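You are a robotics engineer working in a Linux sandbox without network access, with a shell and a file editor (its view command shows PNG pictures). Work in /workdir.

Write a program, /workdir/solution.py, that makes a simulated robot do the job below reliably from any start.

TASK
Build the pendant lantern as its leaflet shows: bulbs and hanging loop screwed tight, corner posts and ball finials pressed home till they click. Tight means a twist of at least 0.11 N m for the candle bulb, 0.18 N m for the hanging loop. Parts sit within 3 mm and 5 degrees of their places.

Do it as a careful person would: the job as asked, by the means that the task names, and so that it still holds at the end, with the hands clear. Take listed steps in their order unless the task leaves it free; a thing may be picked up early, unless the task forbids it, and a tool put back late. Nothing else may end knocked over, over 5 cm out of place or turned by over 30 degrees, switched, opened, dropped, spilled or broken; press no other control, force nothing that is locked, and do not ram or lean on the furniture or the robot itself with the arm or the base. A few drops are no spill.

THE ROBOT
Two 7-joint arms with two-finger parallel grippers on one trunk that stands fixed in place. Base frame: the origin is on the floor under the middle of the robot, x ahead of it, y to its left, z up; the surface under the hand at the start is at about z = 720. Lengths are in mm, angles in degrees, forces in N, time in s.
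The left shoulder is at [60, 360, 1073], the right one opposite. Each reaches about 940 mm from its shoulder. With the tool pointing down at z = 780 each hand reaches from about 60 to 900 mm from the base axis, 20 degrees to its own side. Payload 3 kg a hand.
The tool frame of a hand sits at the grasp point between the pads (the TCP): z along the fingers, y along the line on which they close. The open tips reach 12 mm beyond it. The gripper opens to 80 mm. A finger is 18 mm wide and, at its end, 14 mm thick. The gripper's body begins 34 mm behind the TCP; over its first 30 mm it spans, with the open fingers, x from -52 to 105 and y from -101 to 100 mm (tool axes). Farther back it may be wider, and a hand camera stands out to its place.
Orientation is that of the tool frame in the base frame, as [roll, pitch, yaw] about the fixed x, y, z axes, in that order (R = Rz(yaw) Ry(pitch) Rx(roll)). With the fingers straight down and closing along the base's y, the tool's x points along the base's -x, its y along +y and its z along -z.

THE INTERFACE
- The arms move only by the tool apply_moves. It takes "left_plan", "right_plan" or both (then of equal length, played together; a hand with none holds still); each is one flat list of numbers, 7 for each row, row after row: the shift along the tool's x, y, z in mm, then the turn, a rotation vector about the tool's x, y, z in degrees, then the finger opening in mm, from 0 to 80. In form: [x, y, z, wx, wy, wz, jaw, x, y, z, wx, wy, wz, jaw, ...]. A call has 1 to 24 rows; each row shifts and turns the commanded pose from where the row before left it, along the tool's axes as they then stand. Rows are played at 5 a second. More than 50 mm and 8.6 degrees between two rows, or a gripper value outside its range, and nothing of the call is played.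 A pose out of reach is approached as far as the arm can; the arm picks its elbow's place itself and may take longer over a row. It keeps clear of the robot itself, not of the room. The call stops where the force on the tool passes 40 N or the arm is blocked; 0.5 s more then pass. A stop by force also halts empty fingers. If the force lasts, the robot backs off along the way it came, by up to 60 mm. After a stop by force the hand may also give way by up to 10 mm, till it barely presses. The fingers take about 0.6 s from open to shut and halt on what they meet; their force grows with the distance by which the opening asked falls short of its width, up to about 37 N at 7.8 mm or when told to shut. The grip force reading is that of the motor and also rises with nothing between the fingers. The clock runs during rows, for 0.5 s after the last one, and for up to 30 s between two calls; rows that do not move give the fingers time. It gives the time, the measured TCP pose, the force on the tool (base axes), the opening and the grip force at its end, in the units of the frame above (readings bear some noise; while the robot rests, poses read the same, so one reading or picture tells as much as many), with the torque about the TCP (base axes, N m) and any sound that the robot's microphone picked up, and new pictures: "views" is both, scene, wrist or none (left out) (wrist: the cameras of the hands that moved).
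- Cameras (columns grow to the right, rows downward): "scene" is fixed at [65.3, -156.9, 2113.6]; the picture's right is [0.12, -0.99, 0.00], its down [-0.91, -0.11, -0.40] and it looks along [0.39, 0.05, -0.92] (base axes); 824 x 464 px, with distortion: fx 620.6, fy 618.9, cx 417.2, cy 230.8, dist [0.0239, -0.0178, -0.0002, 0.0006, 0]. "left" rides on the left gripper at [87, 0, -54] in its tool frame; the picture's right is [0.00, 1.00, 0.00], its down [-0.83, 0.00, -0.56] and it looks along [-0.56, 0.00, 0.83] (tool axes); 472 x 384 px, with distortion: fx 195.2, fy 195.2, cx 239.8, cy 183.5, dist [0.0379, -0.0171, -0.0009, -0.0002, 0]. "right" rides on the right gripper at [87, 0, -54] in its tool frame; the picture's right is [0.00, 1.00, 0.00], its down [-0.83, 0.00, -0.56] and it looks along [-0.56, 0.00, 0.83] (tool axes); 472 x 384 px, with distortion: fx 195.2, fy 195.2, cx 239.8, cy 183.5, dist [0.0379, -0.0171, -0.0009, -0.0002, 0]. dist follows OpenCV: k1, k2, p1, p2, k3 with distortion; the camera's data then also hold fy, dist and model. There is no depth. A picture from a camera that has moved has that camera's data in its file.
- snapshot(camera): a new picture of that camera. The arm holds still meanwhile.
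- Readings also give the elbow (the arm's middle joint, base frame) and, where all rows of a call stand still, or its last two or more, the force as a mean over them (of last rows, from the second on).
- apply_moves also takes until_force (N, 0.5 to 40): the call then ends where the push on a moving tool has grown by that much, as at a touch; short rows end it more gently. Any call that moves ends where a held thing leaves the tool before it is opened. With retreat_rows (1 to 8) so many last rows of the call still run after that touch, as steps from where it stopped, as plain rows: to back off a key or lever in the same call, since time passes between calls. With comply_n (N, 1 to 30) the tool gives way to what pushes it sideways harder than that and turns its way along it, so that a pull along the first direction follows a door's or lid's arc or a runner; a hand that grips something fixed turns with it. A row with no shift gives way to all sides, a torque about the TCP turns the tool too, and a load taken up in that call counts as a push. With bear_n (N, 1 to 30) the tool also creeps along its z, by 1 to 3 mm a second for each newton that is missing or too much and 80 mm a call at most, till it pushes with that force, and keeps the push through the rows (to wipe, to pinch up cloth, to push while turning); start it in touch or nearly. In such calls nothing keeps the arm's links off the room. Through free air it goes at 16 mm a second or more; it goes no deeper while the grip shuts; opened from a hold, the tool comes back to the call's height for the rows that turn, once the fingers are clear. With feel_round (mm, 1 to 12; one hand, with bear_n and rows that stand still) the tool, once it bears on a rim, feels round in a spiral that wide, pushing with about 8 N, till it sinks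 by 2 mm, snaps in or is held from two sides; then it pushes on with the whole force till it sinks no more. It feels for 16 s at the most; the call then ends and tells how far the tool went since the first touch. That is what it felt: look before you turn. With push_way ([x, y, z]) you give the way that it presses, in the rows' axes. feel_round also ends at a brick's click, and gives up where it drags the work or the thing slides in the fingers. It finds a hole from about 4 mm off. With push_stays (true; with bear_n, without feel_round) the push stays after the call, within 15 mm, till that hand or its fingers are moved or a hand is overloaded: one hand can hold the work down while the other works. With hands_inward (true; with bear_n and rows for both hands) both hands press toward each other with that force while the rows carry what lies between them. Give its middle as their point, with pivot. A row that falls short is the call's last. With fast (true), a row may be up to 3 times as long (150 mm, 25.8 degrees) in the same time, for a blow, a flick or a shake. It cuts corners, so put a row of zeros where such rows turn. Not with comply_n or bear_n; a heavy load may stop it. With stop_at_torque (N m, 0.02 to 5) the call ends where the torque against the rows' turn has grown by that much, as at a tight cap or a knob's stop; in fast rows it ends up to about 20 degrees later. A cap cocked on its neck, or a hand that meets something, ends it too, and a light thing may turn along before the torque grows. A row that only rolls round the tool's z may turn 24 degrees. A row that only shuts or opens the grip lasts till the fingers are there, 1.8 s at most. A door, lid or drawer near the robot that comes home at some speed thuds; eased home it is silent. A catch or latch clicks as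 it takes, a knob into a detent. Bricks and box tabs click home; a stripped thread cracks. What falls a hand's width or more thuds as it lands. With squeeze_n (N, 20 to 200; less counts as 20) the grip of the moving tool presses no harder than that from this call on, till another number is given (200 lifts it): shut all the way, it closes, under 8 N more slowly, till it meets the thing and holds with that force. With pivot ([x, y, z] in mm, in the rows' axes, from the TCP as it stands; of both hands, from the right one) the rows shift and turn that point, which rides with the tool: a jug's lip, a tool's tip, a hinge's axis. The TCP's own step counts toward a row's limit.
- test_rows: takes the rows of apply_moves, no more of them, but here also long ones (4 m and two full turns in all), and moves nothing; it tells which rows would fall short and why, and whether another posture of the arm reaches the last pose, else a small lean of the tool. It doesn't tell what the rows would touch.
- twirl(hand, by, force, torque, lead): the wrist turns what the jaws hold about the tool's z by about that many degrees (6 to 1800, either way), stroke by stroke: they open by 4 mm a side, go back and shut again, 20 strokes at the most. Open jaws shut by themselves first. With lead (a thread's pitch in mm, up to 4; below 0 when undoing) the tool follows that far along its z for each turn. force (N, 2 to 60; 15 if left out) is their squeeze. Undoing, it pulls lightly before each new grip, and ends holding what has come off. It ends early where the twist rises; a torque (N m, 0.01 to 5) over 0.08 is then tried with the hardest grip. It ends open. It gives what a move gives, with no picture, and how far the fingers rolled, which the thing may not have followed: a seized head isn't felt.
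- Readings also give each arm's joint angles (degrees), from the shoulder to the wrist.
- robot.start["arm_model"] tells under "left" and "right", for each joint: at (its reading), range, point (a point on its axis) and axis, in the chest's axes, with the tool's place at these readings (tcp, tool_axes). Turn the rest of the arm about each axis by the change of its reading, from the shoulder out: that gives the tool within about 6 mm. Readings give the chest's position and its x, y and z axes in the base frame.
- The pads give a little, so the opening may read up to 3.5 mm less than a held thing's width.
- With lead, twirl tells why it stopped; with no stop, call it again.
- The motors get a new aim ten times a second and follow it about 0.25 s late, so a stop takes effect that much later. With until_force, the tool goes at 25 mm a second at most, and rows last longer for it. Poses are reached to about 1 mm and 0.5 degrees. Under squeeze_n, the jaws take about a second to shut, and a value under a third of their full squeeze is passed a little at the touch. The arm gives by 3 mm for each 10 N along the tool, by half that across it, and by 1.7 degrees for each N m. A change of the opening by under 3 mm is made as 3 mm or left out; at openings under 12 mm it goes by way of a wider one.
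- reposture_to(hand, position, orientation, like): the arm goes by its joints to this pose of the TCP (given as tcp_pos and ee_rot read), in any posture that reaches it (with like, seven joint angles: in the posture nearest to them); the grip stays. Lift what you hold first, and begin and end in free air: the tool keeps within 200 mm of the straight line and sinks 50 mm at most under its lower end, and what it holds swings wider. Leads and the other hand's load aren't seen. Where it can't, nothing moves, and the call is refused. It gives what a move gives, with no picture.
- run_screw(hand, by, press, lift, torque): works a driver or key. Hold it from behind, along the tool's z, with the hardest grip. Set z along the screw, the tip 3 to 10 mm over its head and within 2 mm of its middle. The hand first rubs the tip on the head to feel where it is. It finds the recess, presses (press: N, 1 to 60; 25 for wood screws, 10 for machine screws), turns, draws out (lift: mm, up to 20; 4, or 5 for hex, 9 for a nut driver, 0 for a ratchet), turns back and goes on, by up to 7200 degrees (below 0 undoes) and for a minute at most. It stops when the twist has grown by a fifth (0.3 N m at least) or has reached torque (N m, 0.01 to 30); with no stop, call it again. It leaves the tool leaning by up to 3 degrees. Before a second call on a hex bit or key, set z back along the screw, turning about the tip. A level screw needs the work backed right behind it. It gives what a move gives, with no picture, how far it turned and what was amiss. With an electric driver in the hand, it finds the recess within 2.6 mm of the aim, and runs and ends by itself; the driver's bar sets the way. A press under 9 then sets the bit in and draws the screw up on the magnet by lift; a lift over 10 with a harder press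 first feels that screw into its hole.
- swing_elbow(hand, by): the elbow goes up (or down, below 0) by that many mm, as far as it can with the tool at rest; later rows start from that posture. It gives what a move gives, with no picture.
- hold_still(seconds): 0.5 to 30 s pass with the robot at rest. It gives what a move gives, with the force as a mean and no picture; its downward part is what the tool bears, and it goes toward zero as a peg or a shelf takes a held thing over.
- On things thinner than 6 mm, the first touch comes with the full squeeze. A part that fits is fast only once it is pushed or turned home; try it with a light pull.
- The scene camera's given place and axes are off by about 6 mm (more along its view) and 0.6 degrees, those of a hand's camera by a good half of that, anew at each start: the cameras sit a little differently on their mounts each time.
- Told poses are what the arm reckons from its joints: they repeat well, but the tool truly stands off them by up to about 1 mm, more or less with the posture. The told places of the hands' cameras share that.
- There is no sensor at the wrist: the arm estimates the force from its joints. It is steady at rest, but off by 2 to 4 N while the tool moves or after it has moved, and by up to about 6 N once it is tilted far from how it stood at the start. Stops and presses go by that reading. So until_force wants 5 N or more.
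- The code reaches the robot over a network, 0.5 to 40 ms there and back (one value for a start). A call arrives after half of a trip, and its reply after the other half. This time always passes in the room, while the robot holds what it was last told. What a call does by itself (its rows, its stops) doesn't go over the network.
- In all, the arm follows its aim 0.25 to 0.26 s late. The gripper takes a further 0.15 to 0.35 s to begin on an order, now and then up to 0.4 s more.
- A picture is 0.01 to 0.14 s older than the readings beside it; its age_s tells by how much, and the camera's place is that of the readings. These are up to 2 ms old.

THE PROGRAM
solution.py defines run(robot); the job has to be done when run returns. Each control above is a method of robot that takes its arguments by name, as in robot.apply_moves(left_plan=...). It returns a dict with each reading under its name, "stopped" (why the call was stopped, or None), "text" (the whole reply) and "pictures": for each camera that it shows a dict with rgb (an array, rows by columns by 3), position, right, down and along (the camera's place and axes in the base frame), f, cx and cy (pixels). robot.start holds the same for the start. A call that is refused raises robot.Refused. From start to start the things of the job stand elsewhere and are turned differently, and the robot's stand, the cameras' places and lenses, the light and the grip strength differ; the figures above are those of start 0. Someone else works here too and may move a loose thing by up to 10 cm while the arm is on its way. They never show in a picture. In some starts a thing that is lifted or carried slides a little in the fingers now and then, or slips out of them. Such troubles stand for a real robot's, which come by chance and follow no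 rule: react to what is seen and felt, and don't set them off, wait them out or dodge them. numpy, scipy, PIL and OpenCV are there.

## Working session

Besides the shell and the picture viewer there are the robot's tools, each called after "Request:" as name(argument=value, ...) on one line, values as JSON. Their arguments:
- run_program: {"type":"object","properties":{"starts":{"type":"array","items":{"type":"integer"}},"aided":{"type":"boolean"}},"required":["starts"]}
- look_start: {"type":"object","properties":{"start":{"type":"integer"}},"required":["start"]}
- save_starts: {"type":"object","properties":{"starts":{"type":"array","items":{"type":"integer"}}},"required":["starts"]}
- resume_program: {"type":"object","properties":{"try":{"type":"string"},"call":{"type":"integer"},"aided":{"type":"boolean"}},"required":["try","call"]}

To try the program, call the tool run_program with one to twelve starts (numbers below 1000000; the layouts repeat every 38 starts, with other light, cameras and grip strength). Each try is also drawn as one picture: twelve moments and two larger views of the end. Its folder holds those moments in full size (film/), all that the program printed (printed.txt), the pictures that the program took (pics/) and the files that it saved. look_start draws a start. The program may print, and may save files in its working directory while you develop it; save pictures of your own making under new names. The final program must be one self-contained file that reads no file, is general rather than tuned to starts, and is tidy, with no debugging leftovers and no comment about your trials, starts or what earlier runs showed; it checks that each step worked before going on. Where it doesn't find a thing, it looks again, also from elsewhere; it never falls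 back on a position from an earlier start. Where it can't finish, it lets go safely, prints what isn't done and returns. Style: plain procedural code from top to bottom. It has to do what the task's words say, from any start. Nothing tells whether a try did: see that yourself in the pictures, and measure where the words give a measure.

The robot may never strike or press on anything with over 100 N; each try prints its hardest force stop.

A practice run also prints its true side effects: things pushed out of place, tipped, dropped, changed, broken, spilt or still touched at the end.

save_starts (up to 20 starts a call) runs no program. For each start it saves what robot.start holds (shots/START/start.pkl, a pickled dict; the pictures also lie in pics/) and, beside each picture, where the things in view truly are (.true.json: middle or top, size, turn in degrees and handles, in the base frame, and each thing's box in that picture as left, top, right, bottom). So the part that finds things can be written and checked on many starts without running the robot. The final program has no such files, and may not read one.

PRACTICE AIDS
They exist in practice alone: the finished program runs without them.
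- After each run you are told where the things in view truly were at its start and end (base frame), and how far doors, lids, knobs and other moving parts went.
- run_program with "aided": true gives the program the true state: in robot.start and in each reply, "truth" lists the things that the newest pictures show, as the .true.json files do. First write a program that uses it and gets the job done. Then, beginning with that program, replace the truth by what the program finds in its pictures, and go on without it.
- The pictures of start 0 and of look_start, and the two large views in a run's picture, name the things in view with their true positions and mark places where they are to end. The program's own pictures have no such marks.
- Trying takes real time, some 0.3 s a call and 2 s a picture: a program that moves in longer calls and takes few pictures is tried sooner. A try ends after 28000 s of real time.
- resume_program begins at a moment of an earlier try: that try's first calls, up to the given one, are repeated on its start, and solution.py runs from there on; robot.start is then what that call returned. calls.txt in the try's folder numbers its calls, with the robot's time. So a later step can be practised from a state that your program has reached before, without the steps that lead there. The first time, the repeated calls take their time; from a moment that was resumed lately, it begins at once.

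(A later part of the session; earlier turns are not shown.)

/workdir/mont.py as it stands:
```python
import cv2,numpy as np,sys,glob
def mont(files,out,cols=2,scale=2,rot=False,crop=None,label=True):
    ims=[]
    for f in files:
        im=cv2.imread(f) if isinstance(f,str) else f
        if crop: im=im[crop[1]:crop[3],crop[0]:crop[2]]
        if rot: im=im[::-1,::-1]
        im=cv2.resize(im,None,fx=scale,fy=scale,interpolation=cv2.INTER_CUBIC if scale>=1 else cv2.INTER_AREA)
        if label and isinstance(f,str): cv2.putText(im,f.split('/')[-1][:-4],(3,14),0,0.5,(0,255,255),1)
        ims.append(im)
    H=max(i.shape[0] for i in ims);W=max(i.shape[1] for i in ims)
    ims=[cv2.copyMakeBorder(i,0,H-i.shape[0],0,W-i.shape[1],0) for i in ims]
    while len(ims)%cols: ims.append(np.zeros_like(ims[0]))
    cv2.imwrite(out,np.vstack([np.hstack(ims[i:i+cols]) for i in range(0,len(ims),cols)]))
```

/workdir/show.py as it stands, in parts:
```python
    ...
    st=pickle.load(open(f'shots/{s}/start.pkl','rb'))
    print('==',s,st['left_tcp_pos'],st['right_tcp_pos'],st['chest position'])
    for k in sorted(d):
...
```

View /workdir/v/b.png

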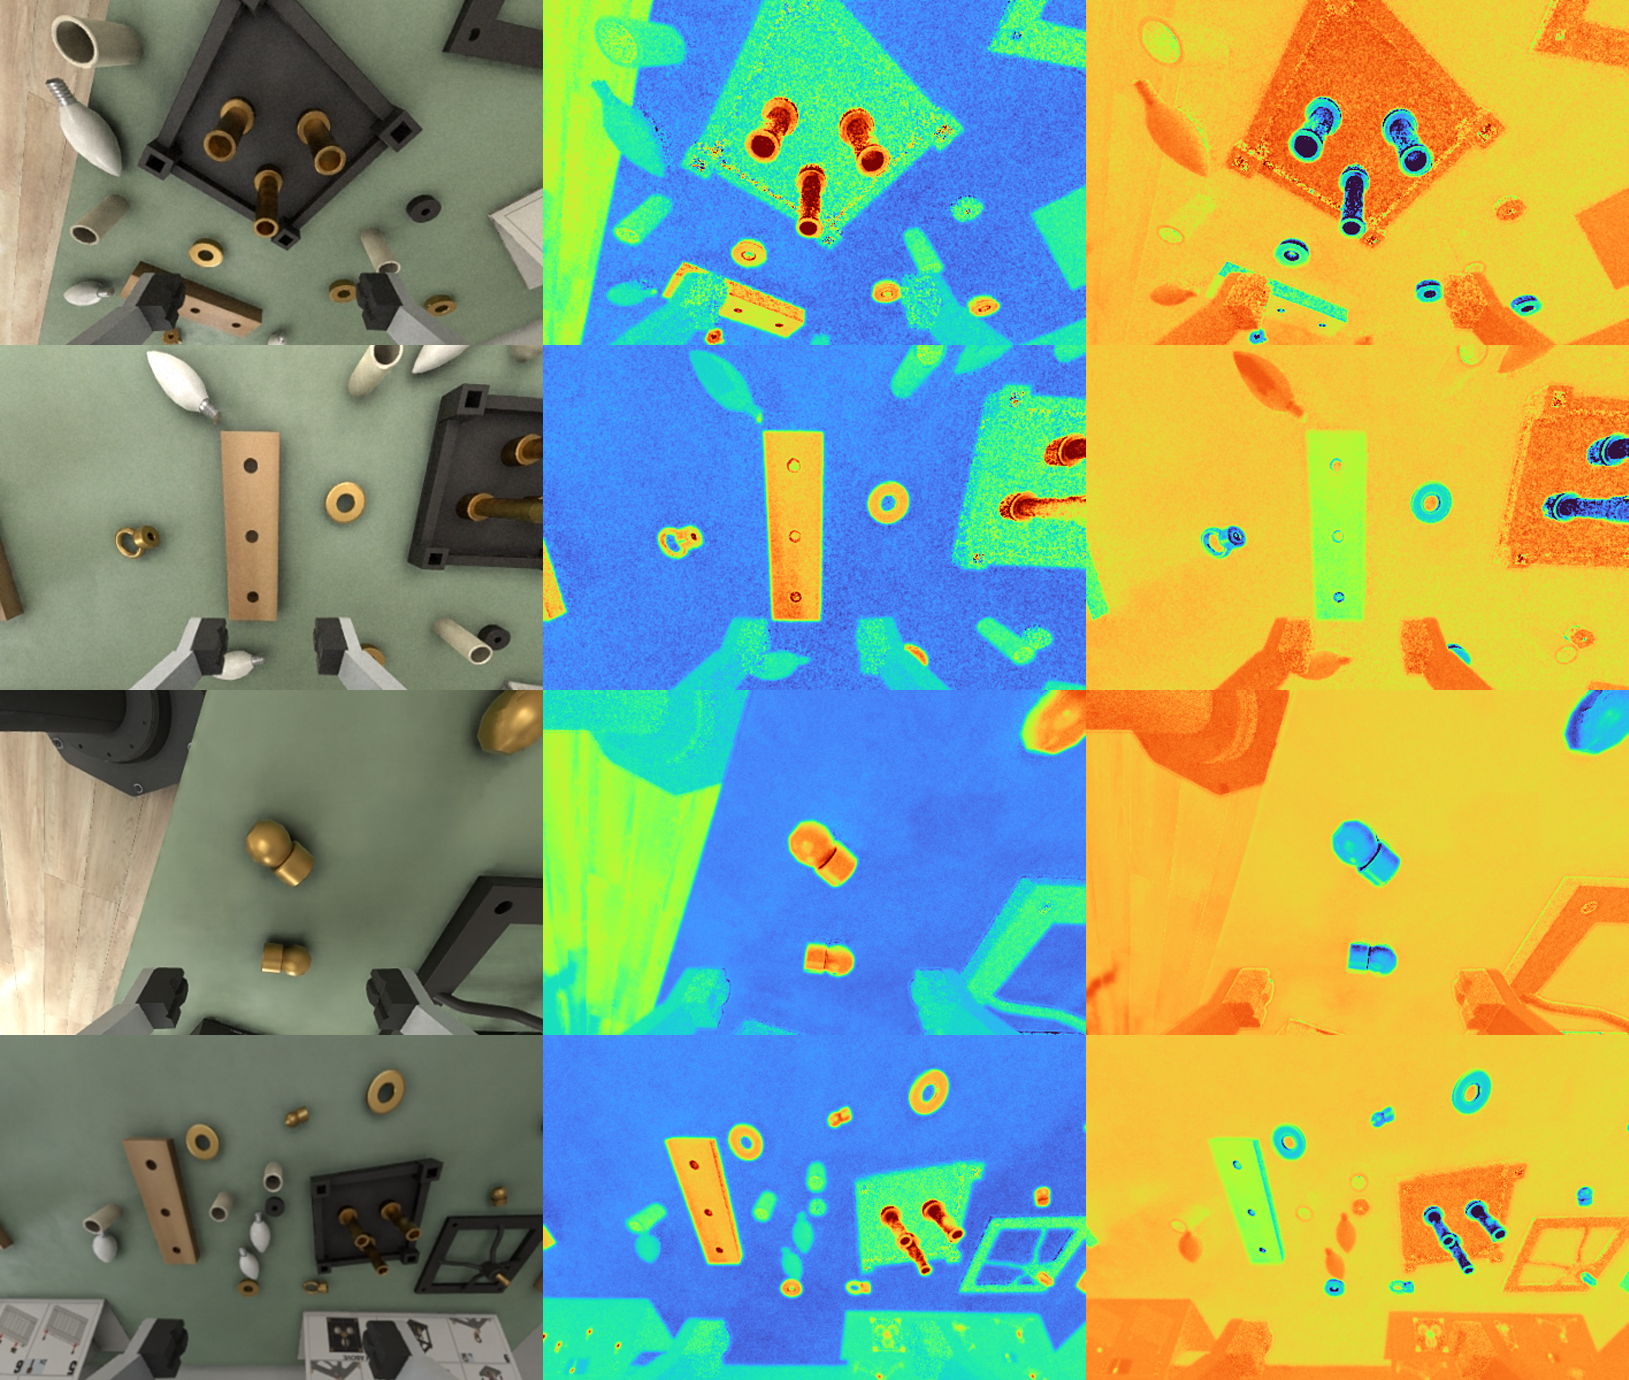

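```bash
mkdir -p /workdir/src; cd /workdir; cat > src/s1_basics.py <<'E'
"""Build the pendant lantern in the order of its leaflet.

Lengths are in mm, angles in degrees, forces in N. A pose is a 4 x 4 matrix. A part's own
frame has its origin in the middle of its foot and z up along its axis, as it sits when built.
"""
import itertools

import cv2
import numpy as np
from scipy.spatial import ConvexHull
from scipy.spatial.transform import Rotation

HANDS = ("right", "left")
TABLE_Z = 720.0
UP = np.array([0.0, 0.0, 1.0])


# ---------------------------------------------------------------- poses

def unit(v):
    v = np.asarray(v, float)
    return v / np.maximum(np.linalg.norm(v, axis=-1, keepdims=True), 1e-9)


def shift(x=0.0, y=0.0, z=0.0):
    pose = np.eye(4)
    pose[:3, 3] = x, y, z
    return pose


def turn(x=0.0, y=0.0, z=0.0):
    """The pose that turns by this rotation vector."""
    pose = np.eye(4)
    pose[:3, :3] = cv2.Rodrigues(np.radians([x, y, z]))[0]
    return pose


def inverse(pose):
    back = np.eye(4)
    back[:3, :3] = pose[:3, :3].T
    back[:3, 3] = -pose[:3, :3].T @ pose[:3, 3]
    return back


def carry(pose, points):
    return np.asarray(points, float) @ pose[:3, :3].T + pose[:3, 3]


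def turn_between(a, b):
    """The rotation vector from pose a to pose b, in the axes of a."""
    return Rotation.from_matrix(a[:3, :3].T @ b[:3, :3]).as_rotvec(degrees=True)


def angle(u, v):
    return float(np.degrees(np.arccos(np.clip(unit(u) @ unit(v), -1, 1))))


def heading(v):
    return float(np.degrees(np.arctan2(v[1], v[0])))


def wrap(degrees):
    return (degrees + 180.0) % 360.0 - 180.0


def apart(a, b):
    return float(np.linalg.norm(a[:3, 3] - b[:3, 3]))

E
cat > src/s2_build.py <<'E'

# ---------------------------------------------------------------- shapes

BRASS, BLACK, WHITE, WOOD, GREEN = range(5)
OUTLINE, HOLE = 0, 1


def piece(colour, corners=None, creases=(), limbs=()):
    """A convex solid, with the creases and round flanks that can show as edges in a picture.

    A crease is (point, tangent, the normals of its two faces, sort); a limb is (point on an
    axis, that axis, radius, slope of the radius).
    """
    solids = []
    if corners is not None:
        hull = ConvexHull(np.asarray(corners, float))
        planes = np.unique(np.round(hull.equations, 4), axis=0)
        solids.append({"corners": hull.points[hull.vertices], "planes": planes, "colour": colour})
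    return {"solids": solids,
            "creases": [np.hstack([*crease, colour]) for crease in creases],
            "limbs": [np.hstack([*limb, colour]) for limb in limbs]}


def spread(a, b, gap=3.0):
    """Points about gap apart on the line from a to b, its ends left out."""
    a, b = np.asarray(a, float), np.asarray(b, float)
    count = max(1, round(float(np.linalg.norm(b - a)) / gap))
    return [a + (b - a) * (i + 0.5) / count for i in range(count)]


def compass(count):
    turns = np.arange(count) * 2 * np.pi / count
    return np.column_stack([np.cos(turns), np.sin(turns), np.zeros(count)])


def box(colour, low, high, gap=4.0):
    ends, axes = np.array([low, high], float), np.eye(3)
    creases = []
    for k, i, j in itertools.product(range(3), (0, 1), (0, 1)):
        u, v = (k + 1) % 3, (k + 2) % 3
        line = ends.copy()
        line[:, u], line[:, v] = ends[i, u], ends[j, v]
        creases += [(point, axes[k], axes[u] * (2 * i - 1), axes[v] * (2 * j - 1), OUTLINE)
                    for point in spread(*line, gap)]
    return piece(colour, list(itertools.product(*ends.T)), creases)


def lathe(colour, profile, x=0.0, y=0.0):
    """A convex round solid from its (height, radius) pairs."""
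    profile = np.array(profile, float)
    slopes = np.diff(profile[:, 1]) / np.diff(profile[:, 0])
    corners = [(x, y, z) + r * way for z, r in profile for way in compass(16)]
    limbs = [((x, y, z), UP, r, slope) for a, b, slope in zip(profile, profile[1:], slopes)
             for z, r in spread(a, b, 2.0)]
    creases = [((x, y, z) + r * way, np.cross(UP, way), face * UP, unit(way - slope * UP), OUTLINE)
               for (z, r), slope, face in ((profile[0], slopes[0], -1), (profile[-1], slopes[-1], 1))
               if r > 2 for way in compass(int(12 + 2 * r))]
    return piece(colour, corners, creases, limbs)


def rod(colour, a, b, radius):
    way = unit(np.subtract(b, a))
    across = compass(8)[:, :2] @ np.linalg.svd(way[None])[2][1:]
    return piece(colour, [end + radius * side for end in (a, b) for side in across],
                 limbs=[(point, way, radius, 0.0) for point in spread(a, b)])


def round_hole(colour, x, y, z, radius, face=1):
    return piece(colour, creases=[((x, y, z) + radius * way, np.cross(UP, way), face * UP, -way, HOLE)
                                  for way in compass(int(10 + 2 * radius))])


def square_hole(colour, x, y, z, half):
    return piece(colour, creases=[
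        ((x, y, z) + half * (way + along * np.cross(UP, way)), np.cross(UP, way), UP, -way, HOLE)
        for way in compass(4) for along in (-0.6, -0.2, 0.2, 0.6)])


def shape(*pieces):
    solids = [solid for one in pieces for solid in one["solids"]]
    corners = np.vstack([solid["corners"] for solid in solids])
    middle = (corners.min(0) + corners.max(0)) / 2
    return {"solids": solids, "corners": corners, "middle": middle,
            "radius": np.linalg.norm(corners - middle, axis=1).max(),
            "planes": np.vstack([solid["planes"] for solid in solids]).astype(np.float32),
            "first_planes": np.cumsum([0] + [len(solid["planes"]) for solid in solids[:-1]]),
            "creases": np.array([c for one in pieces for c in one["creases"]]).reshape(-1, 14),
            "limbs": np.array([c for one in pieces for c in one["limbs"]]).reshape(-1, 9)}


def distance_to(form, pose, points):
    """A lower bound of each point's distance from a shape; below zero inside it."""
    local = carry(inverse(pose), points).astype(np.float32)
    heights = form["planes"][:, :3] @ local.T + form["planes"][:, 3:]
    return np.maximum.reduceat(heights, form["first_planes"], axis=0).min(0)


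def hidden_by(form, pose, points, eye, grow):
    """Which points a shape, grown by so much, hides from the eye."""
    sight = points - eye
    to_middle = carry(pose, form["middle"]) - eye
    share = np.clip(sight @ to_middle / (sight * sight).sum(1), 0, 1)
    near = np.linalg.norm(to_middle - share[:, None] * sight, axis=1) < form["radius"] + abs(grow)
    hidden = np.zeros(len(points), bool)
    if near.any():
        back, planes = inverse(pose), form["planes"]
        start = planes[:, :3] @ carry(back, points[near]).T.astype(np.float32) + planes[:, 3:] - grow
        end = (planes[:, :3] @ carry(back, eye) + planes[:, 3] - grow)[:, None].astype(np.float32)
        cross = start / np.where(start == end, 1e-6, start - end)
        enter = np.maximum.reduceat(np.where(start >= end, cross, 0), form["first_planes"], axis=0)
        leave = np.minimum.reduceat(np.where(start < end, cross, 1), form["first_planes"], axis=0)
        hidden[near] = (np.maximum(enter, 0) < np.minimum(leave, 1)).any(0)
    return hidden

E
python3 - <<'E'
import pickle,numpy as np,cv2
from mont import *
P=pickle.load(open('runs/003_start13/pics.pkl','rb'))
def crop(i,x0,y0,w,h,s,g=1.0):
    im=P[i]['rgb'][y0:y0+h,x0:x0+w,::-1].astype(float)/255
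    im=cv2.resize((im**g*255).astype(np.uint8),None,fx=s,fy=s,interpolation=cv2.INTER_CUBIC)
    for x in range((x0+9)//10*10,x0+w,10):
        cv2.putText(im,str(x),(int((x-x0+.5)*s)-12,12),0,.4,(0,0,255));
        for y in range((y0+9)//10*10,y0+h,10):
            cv2.circle(im,(int((x-x0+.5)*s),int((y-y0+.5)*s)),1,(0,0,255));cv2.putText(im,str(y),(0,int((y-y0+.5)*s)+4),0,.4,(0,0,255))
    return im
mont([crop(10,150,225,180,135,4.6,.6),crop(18,20,225,180,135,4.6,.6)],'v/b.png',2,1)
print([P[i]['read']['right_grip_width'] for i in (9,10,11,18)])
E
```

```text
[40.0, 20.0, 0.0, 80.0]
```

View /workdir/v/b.png

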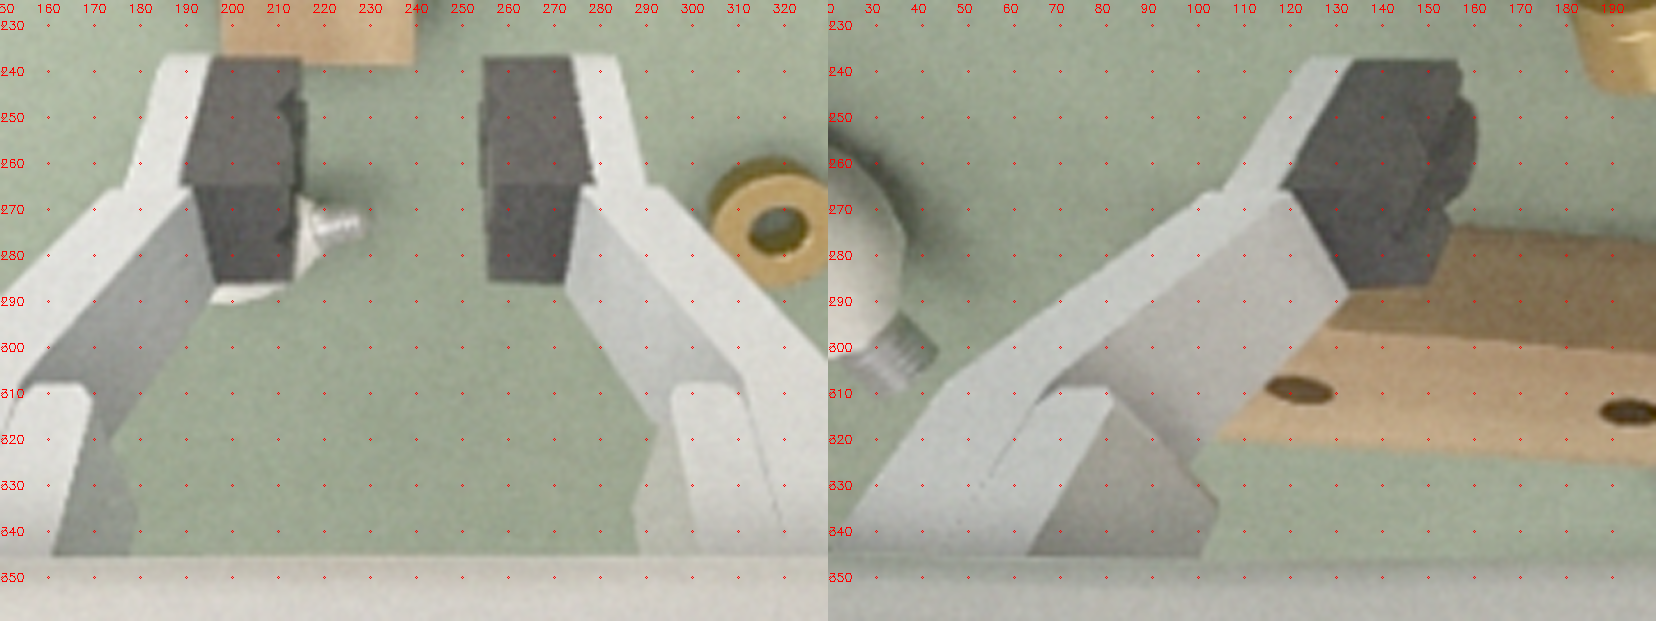

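```bash
cd /workdir; cat > src/s4_vision.py <<'E'

# ---------------------------------------------------------------- pictures

EYES = {}  # each hand camera's pose in its tool frame


def ramp(value, start, end):
    return np.clip((value - start) / (end - start), 0, 1)


def colour_shares(rgb):
    """How much each pixel looks brass, black, white, wooden and table green.

    Hues are taken relative to the table's, which is found by comparing with the grey gripper.
    """
    logs = np.log(cv2.GaussianBlur(rgb, (0, 0), 0.7) + 6)
    light = logs[..., 1]
    red, blue = logs[..., 0] - light, logs[..., 2] - light
    grey_red, grey_blue = np.median(red[-12:]), np.median(blue[-12:])
    table = (red < grey_red - 0.05) & (blue < grey_blue - 0.04)
    if table.mean() > 0.03:
        red, blue, light = (a - np.median(a[table]) for a in (red, blue, light))
    else:
        red, blue, light = red - grey_red + 0.11, blue - grey_blue + 0.12, light - np.median(light)
    warm = ramp(red - 0.5 * blue, 0.18, 0.34)
    yellow = ramp(-blue - 0.7 * red, -0.04, 0.04)
    green = ramp(red, 0.085, 0.04) * ramp(blue, 0.17, 0.09) * (1 - warm)
    dark = ramp(light, -0.35, -0.65)
    plain = np.clip(1 - warm - green, 0, 1)
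    return np.dstack([warm * yellow, plain * dark, plain * (1 - dark), warm * (1 - yellow),
                      green]).astype(np.float32)


def make_view(picture, hand, tool, jaw):
    rgb = picture["rgb"].astype(np.float32)
    if hand not in EYES:
        told = shift(*picture["position"])
        axes = np.column_stack([picture["right"], picture["down"], picture["along"]])
        told[:3, :3] = Rotation.from_matrix(axes).as_matrix()
        EYES[hand] = inverse(tool) @ told
    red, green, blue = cv2.split(rgb)
    return {"hand": hand, "tool": tool, "jaw": jaw, "colours": colour_shares(rgb),
            "tones": np.dstack([0.3 * red + 0.6 * green + 0.1 * blue, 2.5 * (red - green), blue - green]),
            "focal": np.array([picture["f"], picture.get("fy", picture["f"])]),
            "centre": np.array([picture["cx"], picture["cy"]]),
            "dist": np.array(picture.get("dist", np.zeros(5)), float)}


def camera(view):
    return view["tool"] @ EYES[view["hand"]]


def project(view, points):
    """The pixels of points; what lies beside or behind the camera lands outside the picture."""
    local = carry(inverse(camera(view)), points)
    flat = local[..., :2] / np.maximum(local[..., 2:], 1.0)
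    x, y = np.clip(flat[..., 0], -1.5, 1.5), np.clip(flat[..., 1], -1.5, 1.5)
    k1, k2, p1, p2, k3 = view["dist"]
    r2 = np.minimum(x * x + y * y, 2.6)
    flat = flat * (1 + r2 * (k1 + r2 * (k2 + r2 * k3)))[..., None]
    flat[..., 0] += 2 * p1 * x * y + p2 * (r2 + 2 * x * x)
    flat[..., 1] += p1 * (r2 + 2 * y * y) + 2 * p2 * x * y
    return np.clip(flat, -40, 40) * view["focal"] + view["centre"]


def on_level(view, pixels, z):
    """Where the rays through pixels meet the level z."""
    flat = (np.asarray(pixels, float).reshape(-1, 1, 2) - view["centre"]) / view["focal"]
    flat = cv2.undistortPoints(flat, np.eye(3), view["dist"]).reshape(-1, 2)
    eye = camera(view)
    rays = np.column_stack([flat, np.ones(len(flat))]) @ eye[:3, :3].T
    return eye[:3, 3] + rays * ((z - eye[2, 3]) / np.minimum(rays[:, 2:], -1e-3))


def sample(image, pixels):
    grid = np.asarray(pixels, np.float32).reshape(len(pixels), -1, 2)
    values = cv2.remap(image, grid, None, cv2.INTER_LINEAR, borderMode=cv2.BORDER_REPLICATE)
    return values.reshape(*np.shape(pixels)[:-1], *image.shape[2:])


def in_picture(view, pixels, border=5):
    rows, columns = view["colours"].shape[:2]
    return ((pixels > border) & (pixels < (columns - 1 - border, rows - 1 - border))).all(-1)


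def in_sight(view, points, others, grow=2.0):
    """Which points the picture shows, with these (shape, pose) pairs and the hand in the way."""
    seen = in_picture(view, project(view, points))
    for form, pose in others + gripper_at(view["tool"], view["jaw"]):
        if seen.any():
            seen[seen] = ~hidden_by(form, pose, points[seen], camera(view)[:3, 3], grow)
    return seen


def paint(view, form, pose, colour=None):
    """The shape's silhouette, or that of its solids of one colour."""
    mask = np.zeros(view["colours"].shape[:2], np.uint8)
    eye = camera(view)
    for solid in form["solids"]:
        corners = carry(pose, solid["corners"])
        if colour in (None, solid["colour"]) and ((corners - eye[:3, 3]) @ eye[:3, 2]).max() > 5:
            pixels = np.round(project(view, corners) * 16).astype(np.int32)
            cv2.fillConvexPoly(mask, cv2.convexHull(pixels), 1, shift=4)
    return mask


# ---------------------------------------------------------------- fitting shapes to edges

def edge_points(view, form, pose, others):
    """The shape's edges that show against another colour: points, outward normals, sorts, colours."""
    eye = carry(inverse(pose), camera(view)[:3, 3])
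    point, tangent, first, second = (form["creases"][:, i:i + 3] for i in (0, 3, 6, 9))
    sort, sight = form["creases"][:, 12], unit(eye - point)
    front, back = (first * sight).sum(1), (second * sight).sum(1)
    normal = unit(np.cross(tangent, sight))
    outward = np.where(sort[:, None] == HOLE, second, first + second)
    normal *= np.sign((normal * outward).sum(1))[:, None]
    shown = np.where(sort == HOLE, front > 0.3, front * back < 0)
    shown &= np.abs((tangent * sight).sum(1)) < 0.96
    rows = [np.column_stack([point, normal, form["creases"][:, 12:]])[shown]]

    centre, axis, radius, slope, colour = np.split(form["limbs"], [3, 6, 7, 8], axis=1)
    height = ((eye - centre) * axis).sum(1, keepdims=True)
    toward = eye - centre - height * axis
    cosine = (radius + slope * height) / np.maximum(np.linalg.norm(toward, axis=1, keepdims=True), 1e-6)
    sine = np.sqrt(np.maximum(1 - cosine ** 2, 0))
    for side in (-1, 1):
        way = cosine * unit(toward) + side * sine * np.cross(axis, unit(toward))
        rows.append(np.column_stack([centre + radius * way, unit(way - slope * axis),
                                     np.full(len(way), OUTLINE), colour])[sine[:, 0] > 0.25])

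    rows = np.vstack(rows)
    points, normals = carry(pose, rows[:, :3]), rows[:, 3:6] @ pose[:3, :3].T
    keep = in_sight(view, points, others) & ~hidden_by(form, pose, points, camera(view)[:3, 3], -0.4)
    if keep.any():
        pixels, ways, _ = across_edges(view, points, normals)
        for colour in np.unique(rows[keep, 7]):
            backed = sample(paint(view, form, pose, colour), pixels + 2.5 * ways) > 0
            keep &= ~(backed & (rows[:, 7] == colour) & (rows[:, 6] == OUTLINE))
    return rows[keep]


def across_edges(view, points, normals):
    """Each edge point's pixel, its outward way in the picture and the pixels per mm that way."""
    pixels = project(view, points)
    along = unit(project(view, points + 0.2 * np.cross(normals, unit(points - camera(view)[:3, 3]))) - pixels)
    ways = along[:, ::-1] * (1, -1)
    gains = ((project(view, points + 0.2 * normals) - pixels) * ways).sum(1) / 0.2
    return pixels, ways * np.sign(gains)[:, None], np.abs(gains)


def find_edges(view, pixels, ways, sorts, colours, reach):
    """How many pixels outward each edge truly lies, and how clear it is (0 to 1)."""
    steps = np.arange(-reach - 3, reach + 3.01, 0.5)
    line = pixels[:, None] + steps[:, None] * ways[:, None]
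    beside = 0.7 * ways[:, None, ::-1] * (1, -1)
    tones = (sample(view["tones"], line + beside) + sample(view["tones"], line - beside)) / 2
    shares = sample(view["colours"], line)
    every = np.arange(len(pixels))
    own = shares[every, :, colours.astype(int)]
    own += (colours == BRASS)[:, None] * shares[..., WOOD] * 0.5 + (colours == WOOD)[:, None] * shares[..., BRASS]
    own = np.where((sorts == HOLE)[:, None], np.log(tones[..., 0] + 6), own)
    drop = np.zeros_like(own)
    drop[:, 3:-3] = np.clip(own[:, :-6] - own[:, 6:], 0, 1)
    change = np.zeros_like(tones)
    change[:, 1:-1] = tones[:, 2:] - tones[:, :-2]
    change[(sorts == HOLE) | (colours == BLACK), :, 1:] *= 0.3
    steep = cv2.GaussianBlur(np.linalg.norm(change, axis=2), (3, 1), 0)
    merit = np.sqrt(steep) * drop * np.exp(-0.5 * (steps / reach) ** 2) * (np.abs(steps) <= reach)
    best = merit.argmax(1).clip(4, len(steps) - 5)
    clear = ramp(drop[every, best], 0.1, 0.4)
    for _ in range(2):
        best += np.stack([steep[every, best + i] for i in (-1, 0, 1)]).argmax(0) - 1
    before, peak, after = (steep[every, best + i] for i in (-1, 0, 1))
    fine = np.clip(0.5 * (after - before) / np.maximum(2 * peak - before - after, 1e-3), -1, 1)
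    return steps[best] + 0.5 * fine, clear * ramp(peak, 2, 10)


def nudged(pose, twist, about):
    """The pose shifted by twist[:3] and turned by twist[3:] about a point, in outer axes."""
    return shift(*(about + twist[:3])) @ turn(*twist[3:]) @ shift(*-about) @ pose


def fit(form, pose, views, leeway, others=(), reach=6.0, axes=np.eye(3), eye_leeway=None):
    """Fit a shape to the edges in some views.

    leeway is how far the pose may be off along and about the given axes. With eye_leeway, the
    camera's place on the hand is fitted too. Gives the pose and the share of edges that agree.
    """
    sigmas = np.hstack([leeway, 0.3, np.zeros(6) if eye_leeway is None else eye_leeway])
    stiffness = 1 / np.maximum(sigmas, 1e-4) ** 2
    total, agree = np.zeros(13), 0.0
    reaches = [r for r in (reach, reach, 0.7 * reach, 0.5 * reach, 0.3 * reach) if r > 2] + [2, 2, 1.5, 1.5]
    for count, span in enumerate(reaches):
        if count % 2 == 0:
            edges = [edge_points(view, form, pose, list(others)) for view in views]
        about, slopes, gaps, clears = carry(pose, form["middle"]), [], [], []
        for view, rows in zip(views, edges):
            if len(rows) < 4:
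                continue
            points, normals, eye = carry(pose, rows[:, :3]), rows[:, 3:6] @ pose[:3, :3].T, camera(view)
            pixels, ways, gains = across_edges(view, points, normals)
            gap, clear = find_edges(view, pixels, ways, rows[:, 6], rows[:, 7], np.ceil(2 * span) / 2)
            pull = normals * gains[:, None]
            slopes.append(np.column_stack([
                pull @ axes, np.radians(np.cross(points - about, pull)) @ axes, rows[:, 6] == OUTLINE,
                -pull @ eye[:3, :3], -np.radians(np.cross(points - eye[:3, 3], pull)) @ eye[:3, :3]]))
            gaps.append(gap - total[6] * (rows[:, 6] == OUTLINE))
            clears.append(clear)
        if not slopes:
            return pose, 0.0
        slopes, gaps, clears = np.vstack(slopes), np.hstack(gaps), np.hstack(clears)
        step = np.zeros(13)
        for scale in (span, 0.5 * span, 0.25 * span):
            weights = 2 * clears / (1 + ((gaps - slopes @ step) / scale) ** 2) ** 2
            step = np.linalg.solve((slopes.T * weights) @ slopes + np.diag(stiffness),
                                   slopes.T @ (weights * gaps) - stiffness * total)
        total += step
        pose = nudged(pose, np.hstack([axes @ step[:3], axes @ step[3:6]]), about)
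        if eye_leeway is not None:
            EYES[views[0]["hand"]] = EYES[views[0]["hand"]] @ shift(*step[7:10]) @ turn(*step[10:])
        agree = float(np.mean((np.abs(gaps - slopes @ step) < 0.8) & (clears > 0.2)))
    return pose, agree

E
cat > devshapes.py <<'E'
def base_shape(c=73,blk=12,bh=30,hole=6.5,ph=10,rin=66,rout=80,rh=20,sr=36,shr=13,shh=25,str_=9,sin=6.5,top=90,pl=85):
    ps=[box(BLACK,(-pl,-pl,0),(pl,pl,ph))]
    for sx in(-1,1):
        ps+=[box(BLACK,(-c,min(sx*rin,sx*rout),ph),(c,max(sx*rin,sx*rout),rh)),box(BLACK,(min(sx*rin,sx*rout),-c,ph),(max(sx*rin,sx*rout),c,rh))]
        for sy in(-1,1):
            ps+=[box(BLACK,(sx*c-blk,sy*c-blk,ph),(sx*c+blk,sy*c+blk,bh),3),square_hole(BLACK,sx*c,sy*c,bh,hole)]
    for a in (90,210,330):
        x,y=sr*np.cos(np.radians(a)),sr*np.sin(np.radians(a))
        ps+=[lathe(BRASS,[(ph,shr),(shh,shr)],x,y),lathe(BRASS,[(shh,str_),(top,str_)],x,y),round_hole(BRASS,x,y,top,sin)]
    return shape(*ps)
FINGER=shape(box(BLACK,(-9,0,-9),(9,15,10)),piece(WHITE,[(x*s,y,z) for s in(-1,1) for x,y,z in((9,9,-9),(9,18,-9),(10.5,17,-25),(10.5,27,-25),(10.5,13,-38),(10.5,27,-38))]))
PALM=shape(box(WHITE,(-20,-102,-90),(20,102,-37)))
def gripper_at(tool,jaw):
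    return [(PALM,tool),(FINGER,tool@shift(y=jaw/2)),(FINGER,tool@turn(z=180)@shift(y=jaw/2))]
E
cat > devlib.py <<'E'
import pickle,time
from mont import mont
np.set_printoptions(precision=2,suppress=True,linewidth=200)
def told(r,h):
    T=shift(*r[h+'_tcp_pos']);T[:3,:3]=Rotation.from_euler('xyz',r[h+'_ee_rot'],degrees=True).as_matrix();return T
def load(path,usecam=False):
    V=[]
    for c in pickle.load(open(path,'rb')):
        h=c['hand'];T=told(c['read'],h)
        if usecam:
            C=shift(*c['position']);C[:3,:3]=Rotation.from_matrix(np.column_stack([c['right'],c['down'],c['along']])).as_matrix()
            N=shift(86.6,0,-54.4);s,k=0.5622,0.8270;N[:3,:3]=Rotation.from_matrix(np.column_stack([[0,1,0],[-k,0,-s],[-s,0,k]])).as_matrix()
            T=C@inverse(N)
        v=make_view(c,h,T,c['read'][h+'_grip_width']);v['rgb']=c['rgb'];v['tag']=c['tag'];V.append(v)
    return V
def overlay(view,items,size=560,pad=12,others=(),gamma=.7,full=False):
    pts=[]
    for form,pose in items:
        rows=edge_points(view,form,pose,list(others))
        if len(rows)<1: continue
        px,w,g=across_edges(view,carry(pose,rows[:,:3]),rows[:,3:6]@pose[:3,:3].T)
        gap,cl=find_edges(view,px,w,rows[:,6],rows[:,7],2)
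        pts+=[(p,(0,255,0) if (abs(a)<.8 and c>.2) else (0,0,255) if c>.2 else (255,128,0)) for p,a,c in zip(px,gap,cl)]
    if pts and not full:
        A=np.array([p for p,_ in pts]);c=(A.min(0)+A.max(0))/2;r=(A.max(0)-A.min(0)).max()/2+pad
    else: c=np.array([236,192.]);r=236
    s=size/2/r;M=np.array([[s,0,size/2-c[0]*s],[0,s,size/2-c[1]*s]])
    im=cv2.warpAffine(((view['rgb'][:,:,::-1]/255.)**gamma*255).astype(np.uint8),M,(size,size),flags=cv2.INTER_CUBIC)
    for p,col in pts: cv2.circle(im,tuple(np.round((p*s+M[:,2])*4).astype(int).tolist()),4,col,-1,cv2.LINE_AA,2)
    return im
def desc(T): 
    return '%s tilt %.1f dir %.0f yaw %.1f'%(T[:3,3],angle(T[:3,2],UP),heading(T[:3,2]),heading(T[:3,0]))
def fit_dims(maker,params,free,poses,groups,leeway,eye=False,reaches=(6,6,4,4,3,2,2,1.5,1.5,1.5),prior=5):
    """poses: list of poses; groups: list of view lists; joint Gauss-Newton incl. shape params"""
    params=dict(params);poses=list(poses);n=len(free);m=len(poses)
    sig=np.hstack([np.full(n,prior),np.tile(leeway,m),[4,4,4,1,1,1] if eye else np.zeros(6)]);K=1/np.maximum(sig,1e-4)**2
    from scipy.spatial import cKDTree
    for span in reaches:
        form=maker(**params);forms=[maker(**{**params,k:params[k]+.002}) for k in free]
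        J=[];G=[];C=[]
        for j,(pose,views) in enumerate(zip(poses,groups)):
            for v in views:
                rows=edge_points(v,form,pose,[])
                if len(rows)<4: continue
                P=carry(pose,rows[:,:3]);N=rows[:,3:6]@pose[:3,:3].T;E=camera(v)
                px,w,g=across_edges(v,P,N);gap,cl=find_edges(v,px,w,rows[:,6],rows[:,7],span)
                A=np.zeros((len(P),len(sig)))
                for i,f2 in enumerate(forms):
                    r2=edge_points(v,f2,pose,[]);d,ix=cKDTree(r2[:,:6]).query(rows[:,:6])
                    A[:,i]=np.where(d<.02,((r2[ix,:3]-rows[:,:3])*rows[:,3:6]).sum(1)/.002*g,0)
                pull=N*g[:,None]
                A[:,n+6*j:n+6*j+6]=np.hstack([pull,np.radians(np.cross(P-pose[:3,3],pull))])
                A[:,-6:]=np.hstack([-pull@E[:3,:3],-np.radians(np.cross(P-E[:3,3],pull))@E[:3,:3]])
                J.append(A);G.append(gap);C.append(cl)
        J=np.vstack(J);G=np.hstack(G);C=np.hstack(C);st=np.zeros(len(sig))
        for sc in(span,span/2,span/3):
            W=2*C/(1+((G-J@st)/sc)**2)**2;H=(J.T*W)@J+np.diag(K);st=np.linalg.solve(H,J.T@(W*G))
        for i,k in enumerate(free): params[k]+=st[i]
        for j in range(m): poses[j]=nudged(poses[j],st[n+6*j:n+6*j+6],poses[j][:3,3].copy())
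        if eye: h=groups[0][0]['hand'];EYES[h]=EYES[h]@shift(*st[-6:-3])@turn(*st[-3:])
    res=(G-J@st)[C>.2];sd=np.sqrt(np.diag(np.linalg.inv(H)))
    print('med|res| %.3f agree %.2f'%(np.median(abs(res)),np.mean((abs(G-J@st)<.8)&(C>.2))),{k:'%.2f±%.2f'%(params[k],s) for k,s in zip(free,sd)})
    for p in poses: print('   ',desc(p))
    return params,poses
E
cat > m1.py <<'E'
for f in ('src/s1_basics.py','src/s2_build.py','devshapes.py','src/s4_vision.py','devlib.py'): exec(open(f).read())
import inspect
dflt=lambda f:{k:float(v.default)+0.0137 for k,v in inspect.signature(f).parameters.items()}
E
cat m1.py - > t.py <<'E'
for usecam in (False,True):
    EYES.clear()
    V=load('runs/003_start13/pics.pkl',usecam)
    p=dflt(base_shape);B=shift(534,-154,720)@turn(z=87)
    t=time.time();B,a=fit(base_shape(),B,V[:9],[3,3,1,.1,.1,2],reach=12,eye_leeway=[4,4,4,.5,.5,.5]);print(time.time()-t,a,desc(B));print(EYES['right'][:3,3])
    p,(B,)=fit_dims(base_shape,p,[k for k in p if k not in('top','rin')],[B],[V[:9]],[3,3,3,.1,.1,2],True)
    print(EYES['right'])
mont([overlay(V[i],[(base_shape(**p),B)]) for i in(0,2,3,5,6,8)],'v/b.png',3,1)
E
time python3 t.py
```

```text
0.4713015556335449 0.596779604159678 [ 533.73 -154.06  720.55] tilt 0.1 dir 11 yaw 87.2
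[ 83.79   2.83 -55.87]
med|res| 0.212 agree 0.89 {'c': '72.90±0.04', 'blk': '11.74±0.03', 'bh': '30.25±0.09', 'hole': '6.41±0.04', 'ph': '4.67±0.16', 'rout': '83.14±0.07', 'rh': '16.32±0.15', 'sr': '36.91±0.03', 'shr': '13.32±0.04', 'shh': '22.24±0.22', 'str_': '8.78±0.02', 'sin': '6.38±0.03', 'pl': '84.74±0.06'}
    [ 533.64 -154.01  719.64] tilt 0.1 dir -6 yaw 87.2
[[ -0.    -0.82  -0.57  85.05]
 [  1.    -0.    -0.     2.82]
 [ -0.    -0.57   0.82 -54.76]
 [  0.     0.     0.     1.  ]]
0.4465756416320801 0.6111855324849297 [ 533.08 -154.25  721.74] tilt 0.1 dir 8 yaw 87.2
[ 83.9    2.84 -56.44]
med|res| 0.206 agree 0.90 {'c': '72.73±0.04', 'blk': '11.71±0.03', 'bh': '30.38±0.09', 'hole': '6.39±0.03', 'ph': '4.85±0.16', 'rout': '82.93±0.07', 'rh': '16.53±0.15', 'sr': '36.84±0.03', 'shr': '13.30±0.04', 'shh': '22.35±0.21', 'str_': '8.76±0.02', 'sin': '6.35±0.03', 'pl': '84.48±0.06'}
    [ 533.   -154.17  720.69] tilt 0.1 dir -27 yaw 87.2
[[ -0.    -0.82  -0.57  84.89]
 [  1.    -0.    -0.     2.83]
 [ -0.    -0.57   0.82 -55.03]
 [  0.     0.     0.     1.  ]]
real	0m24.401s
user	0m39.771s
sys	0m0.607s
```

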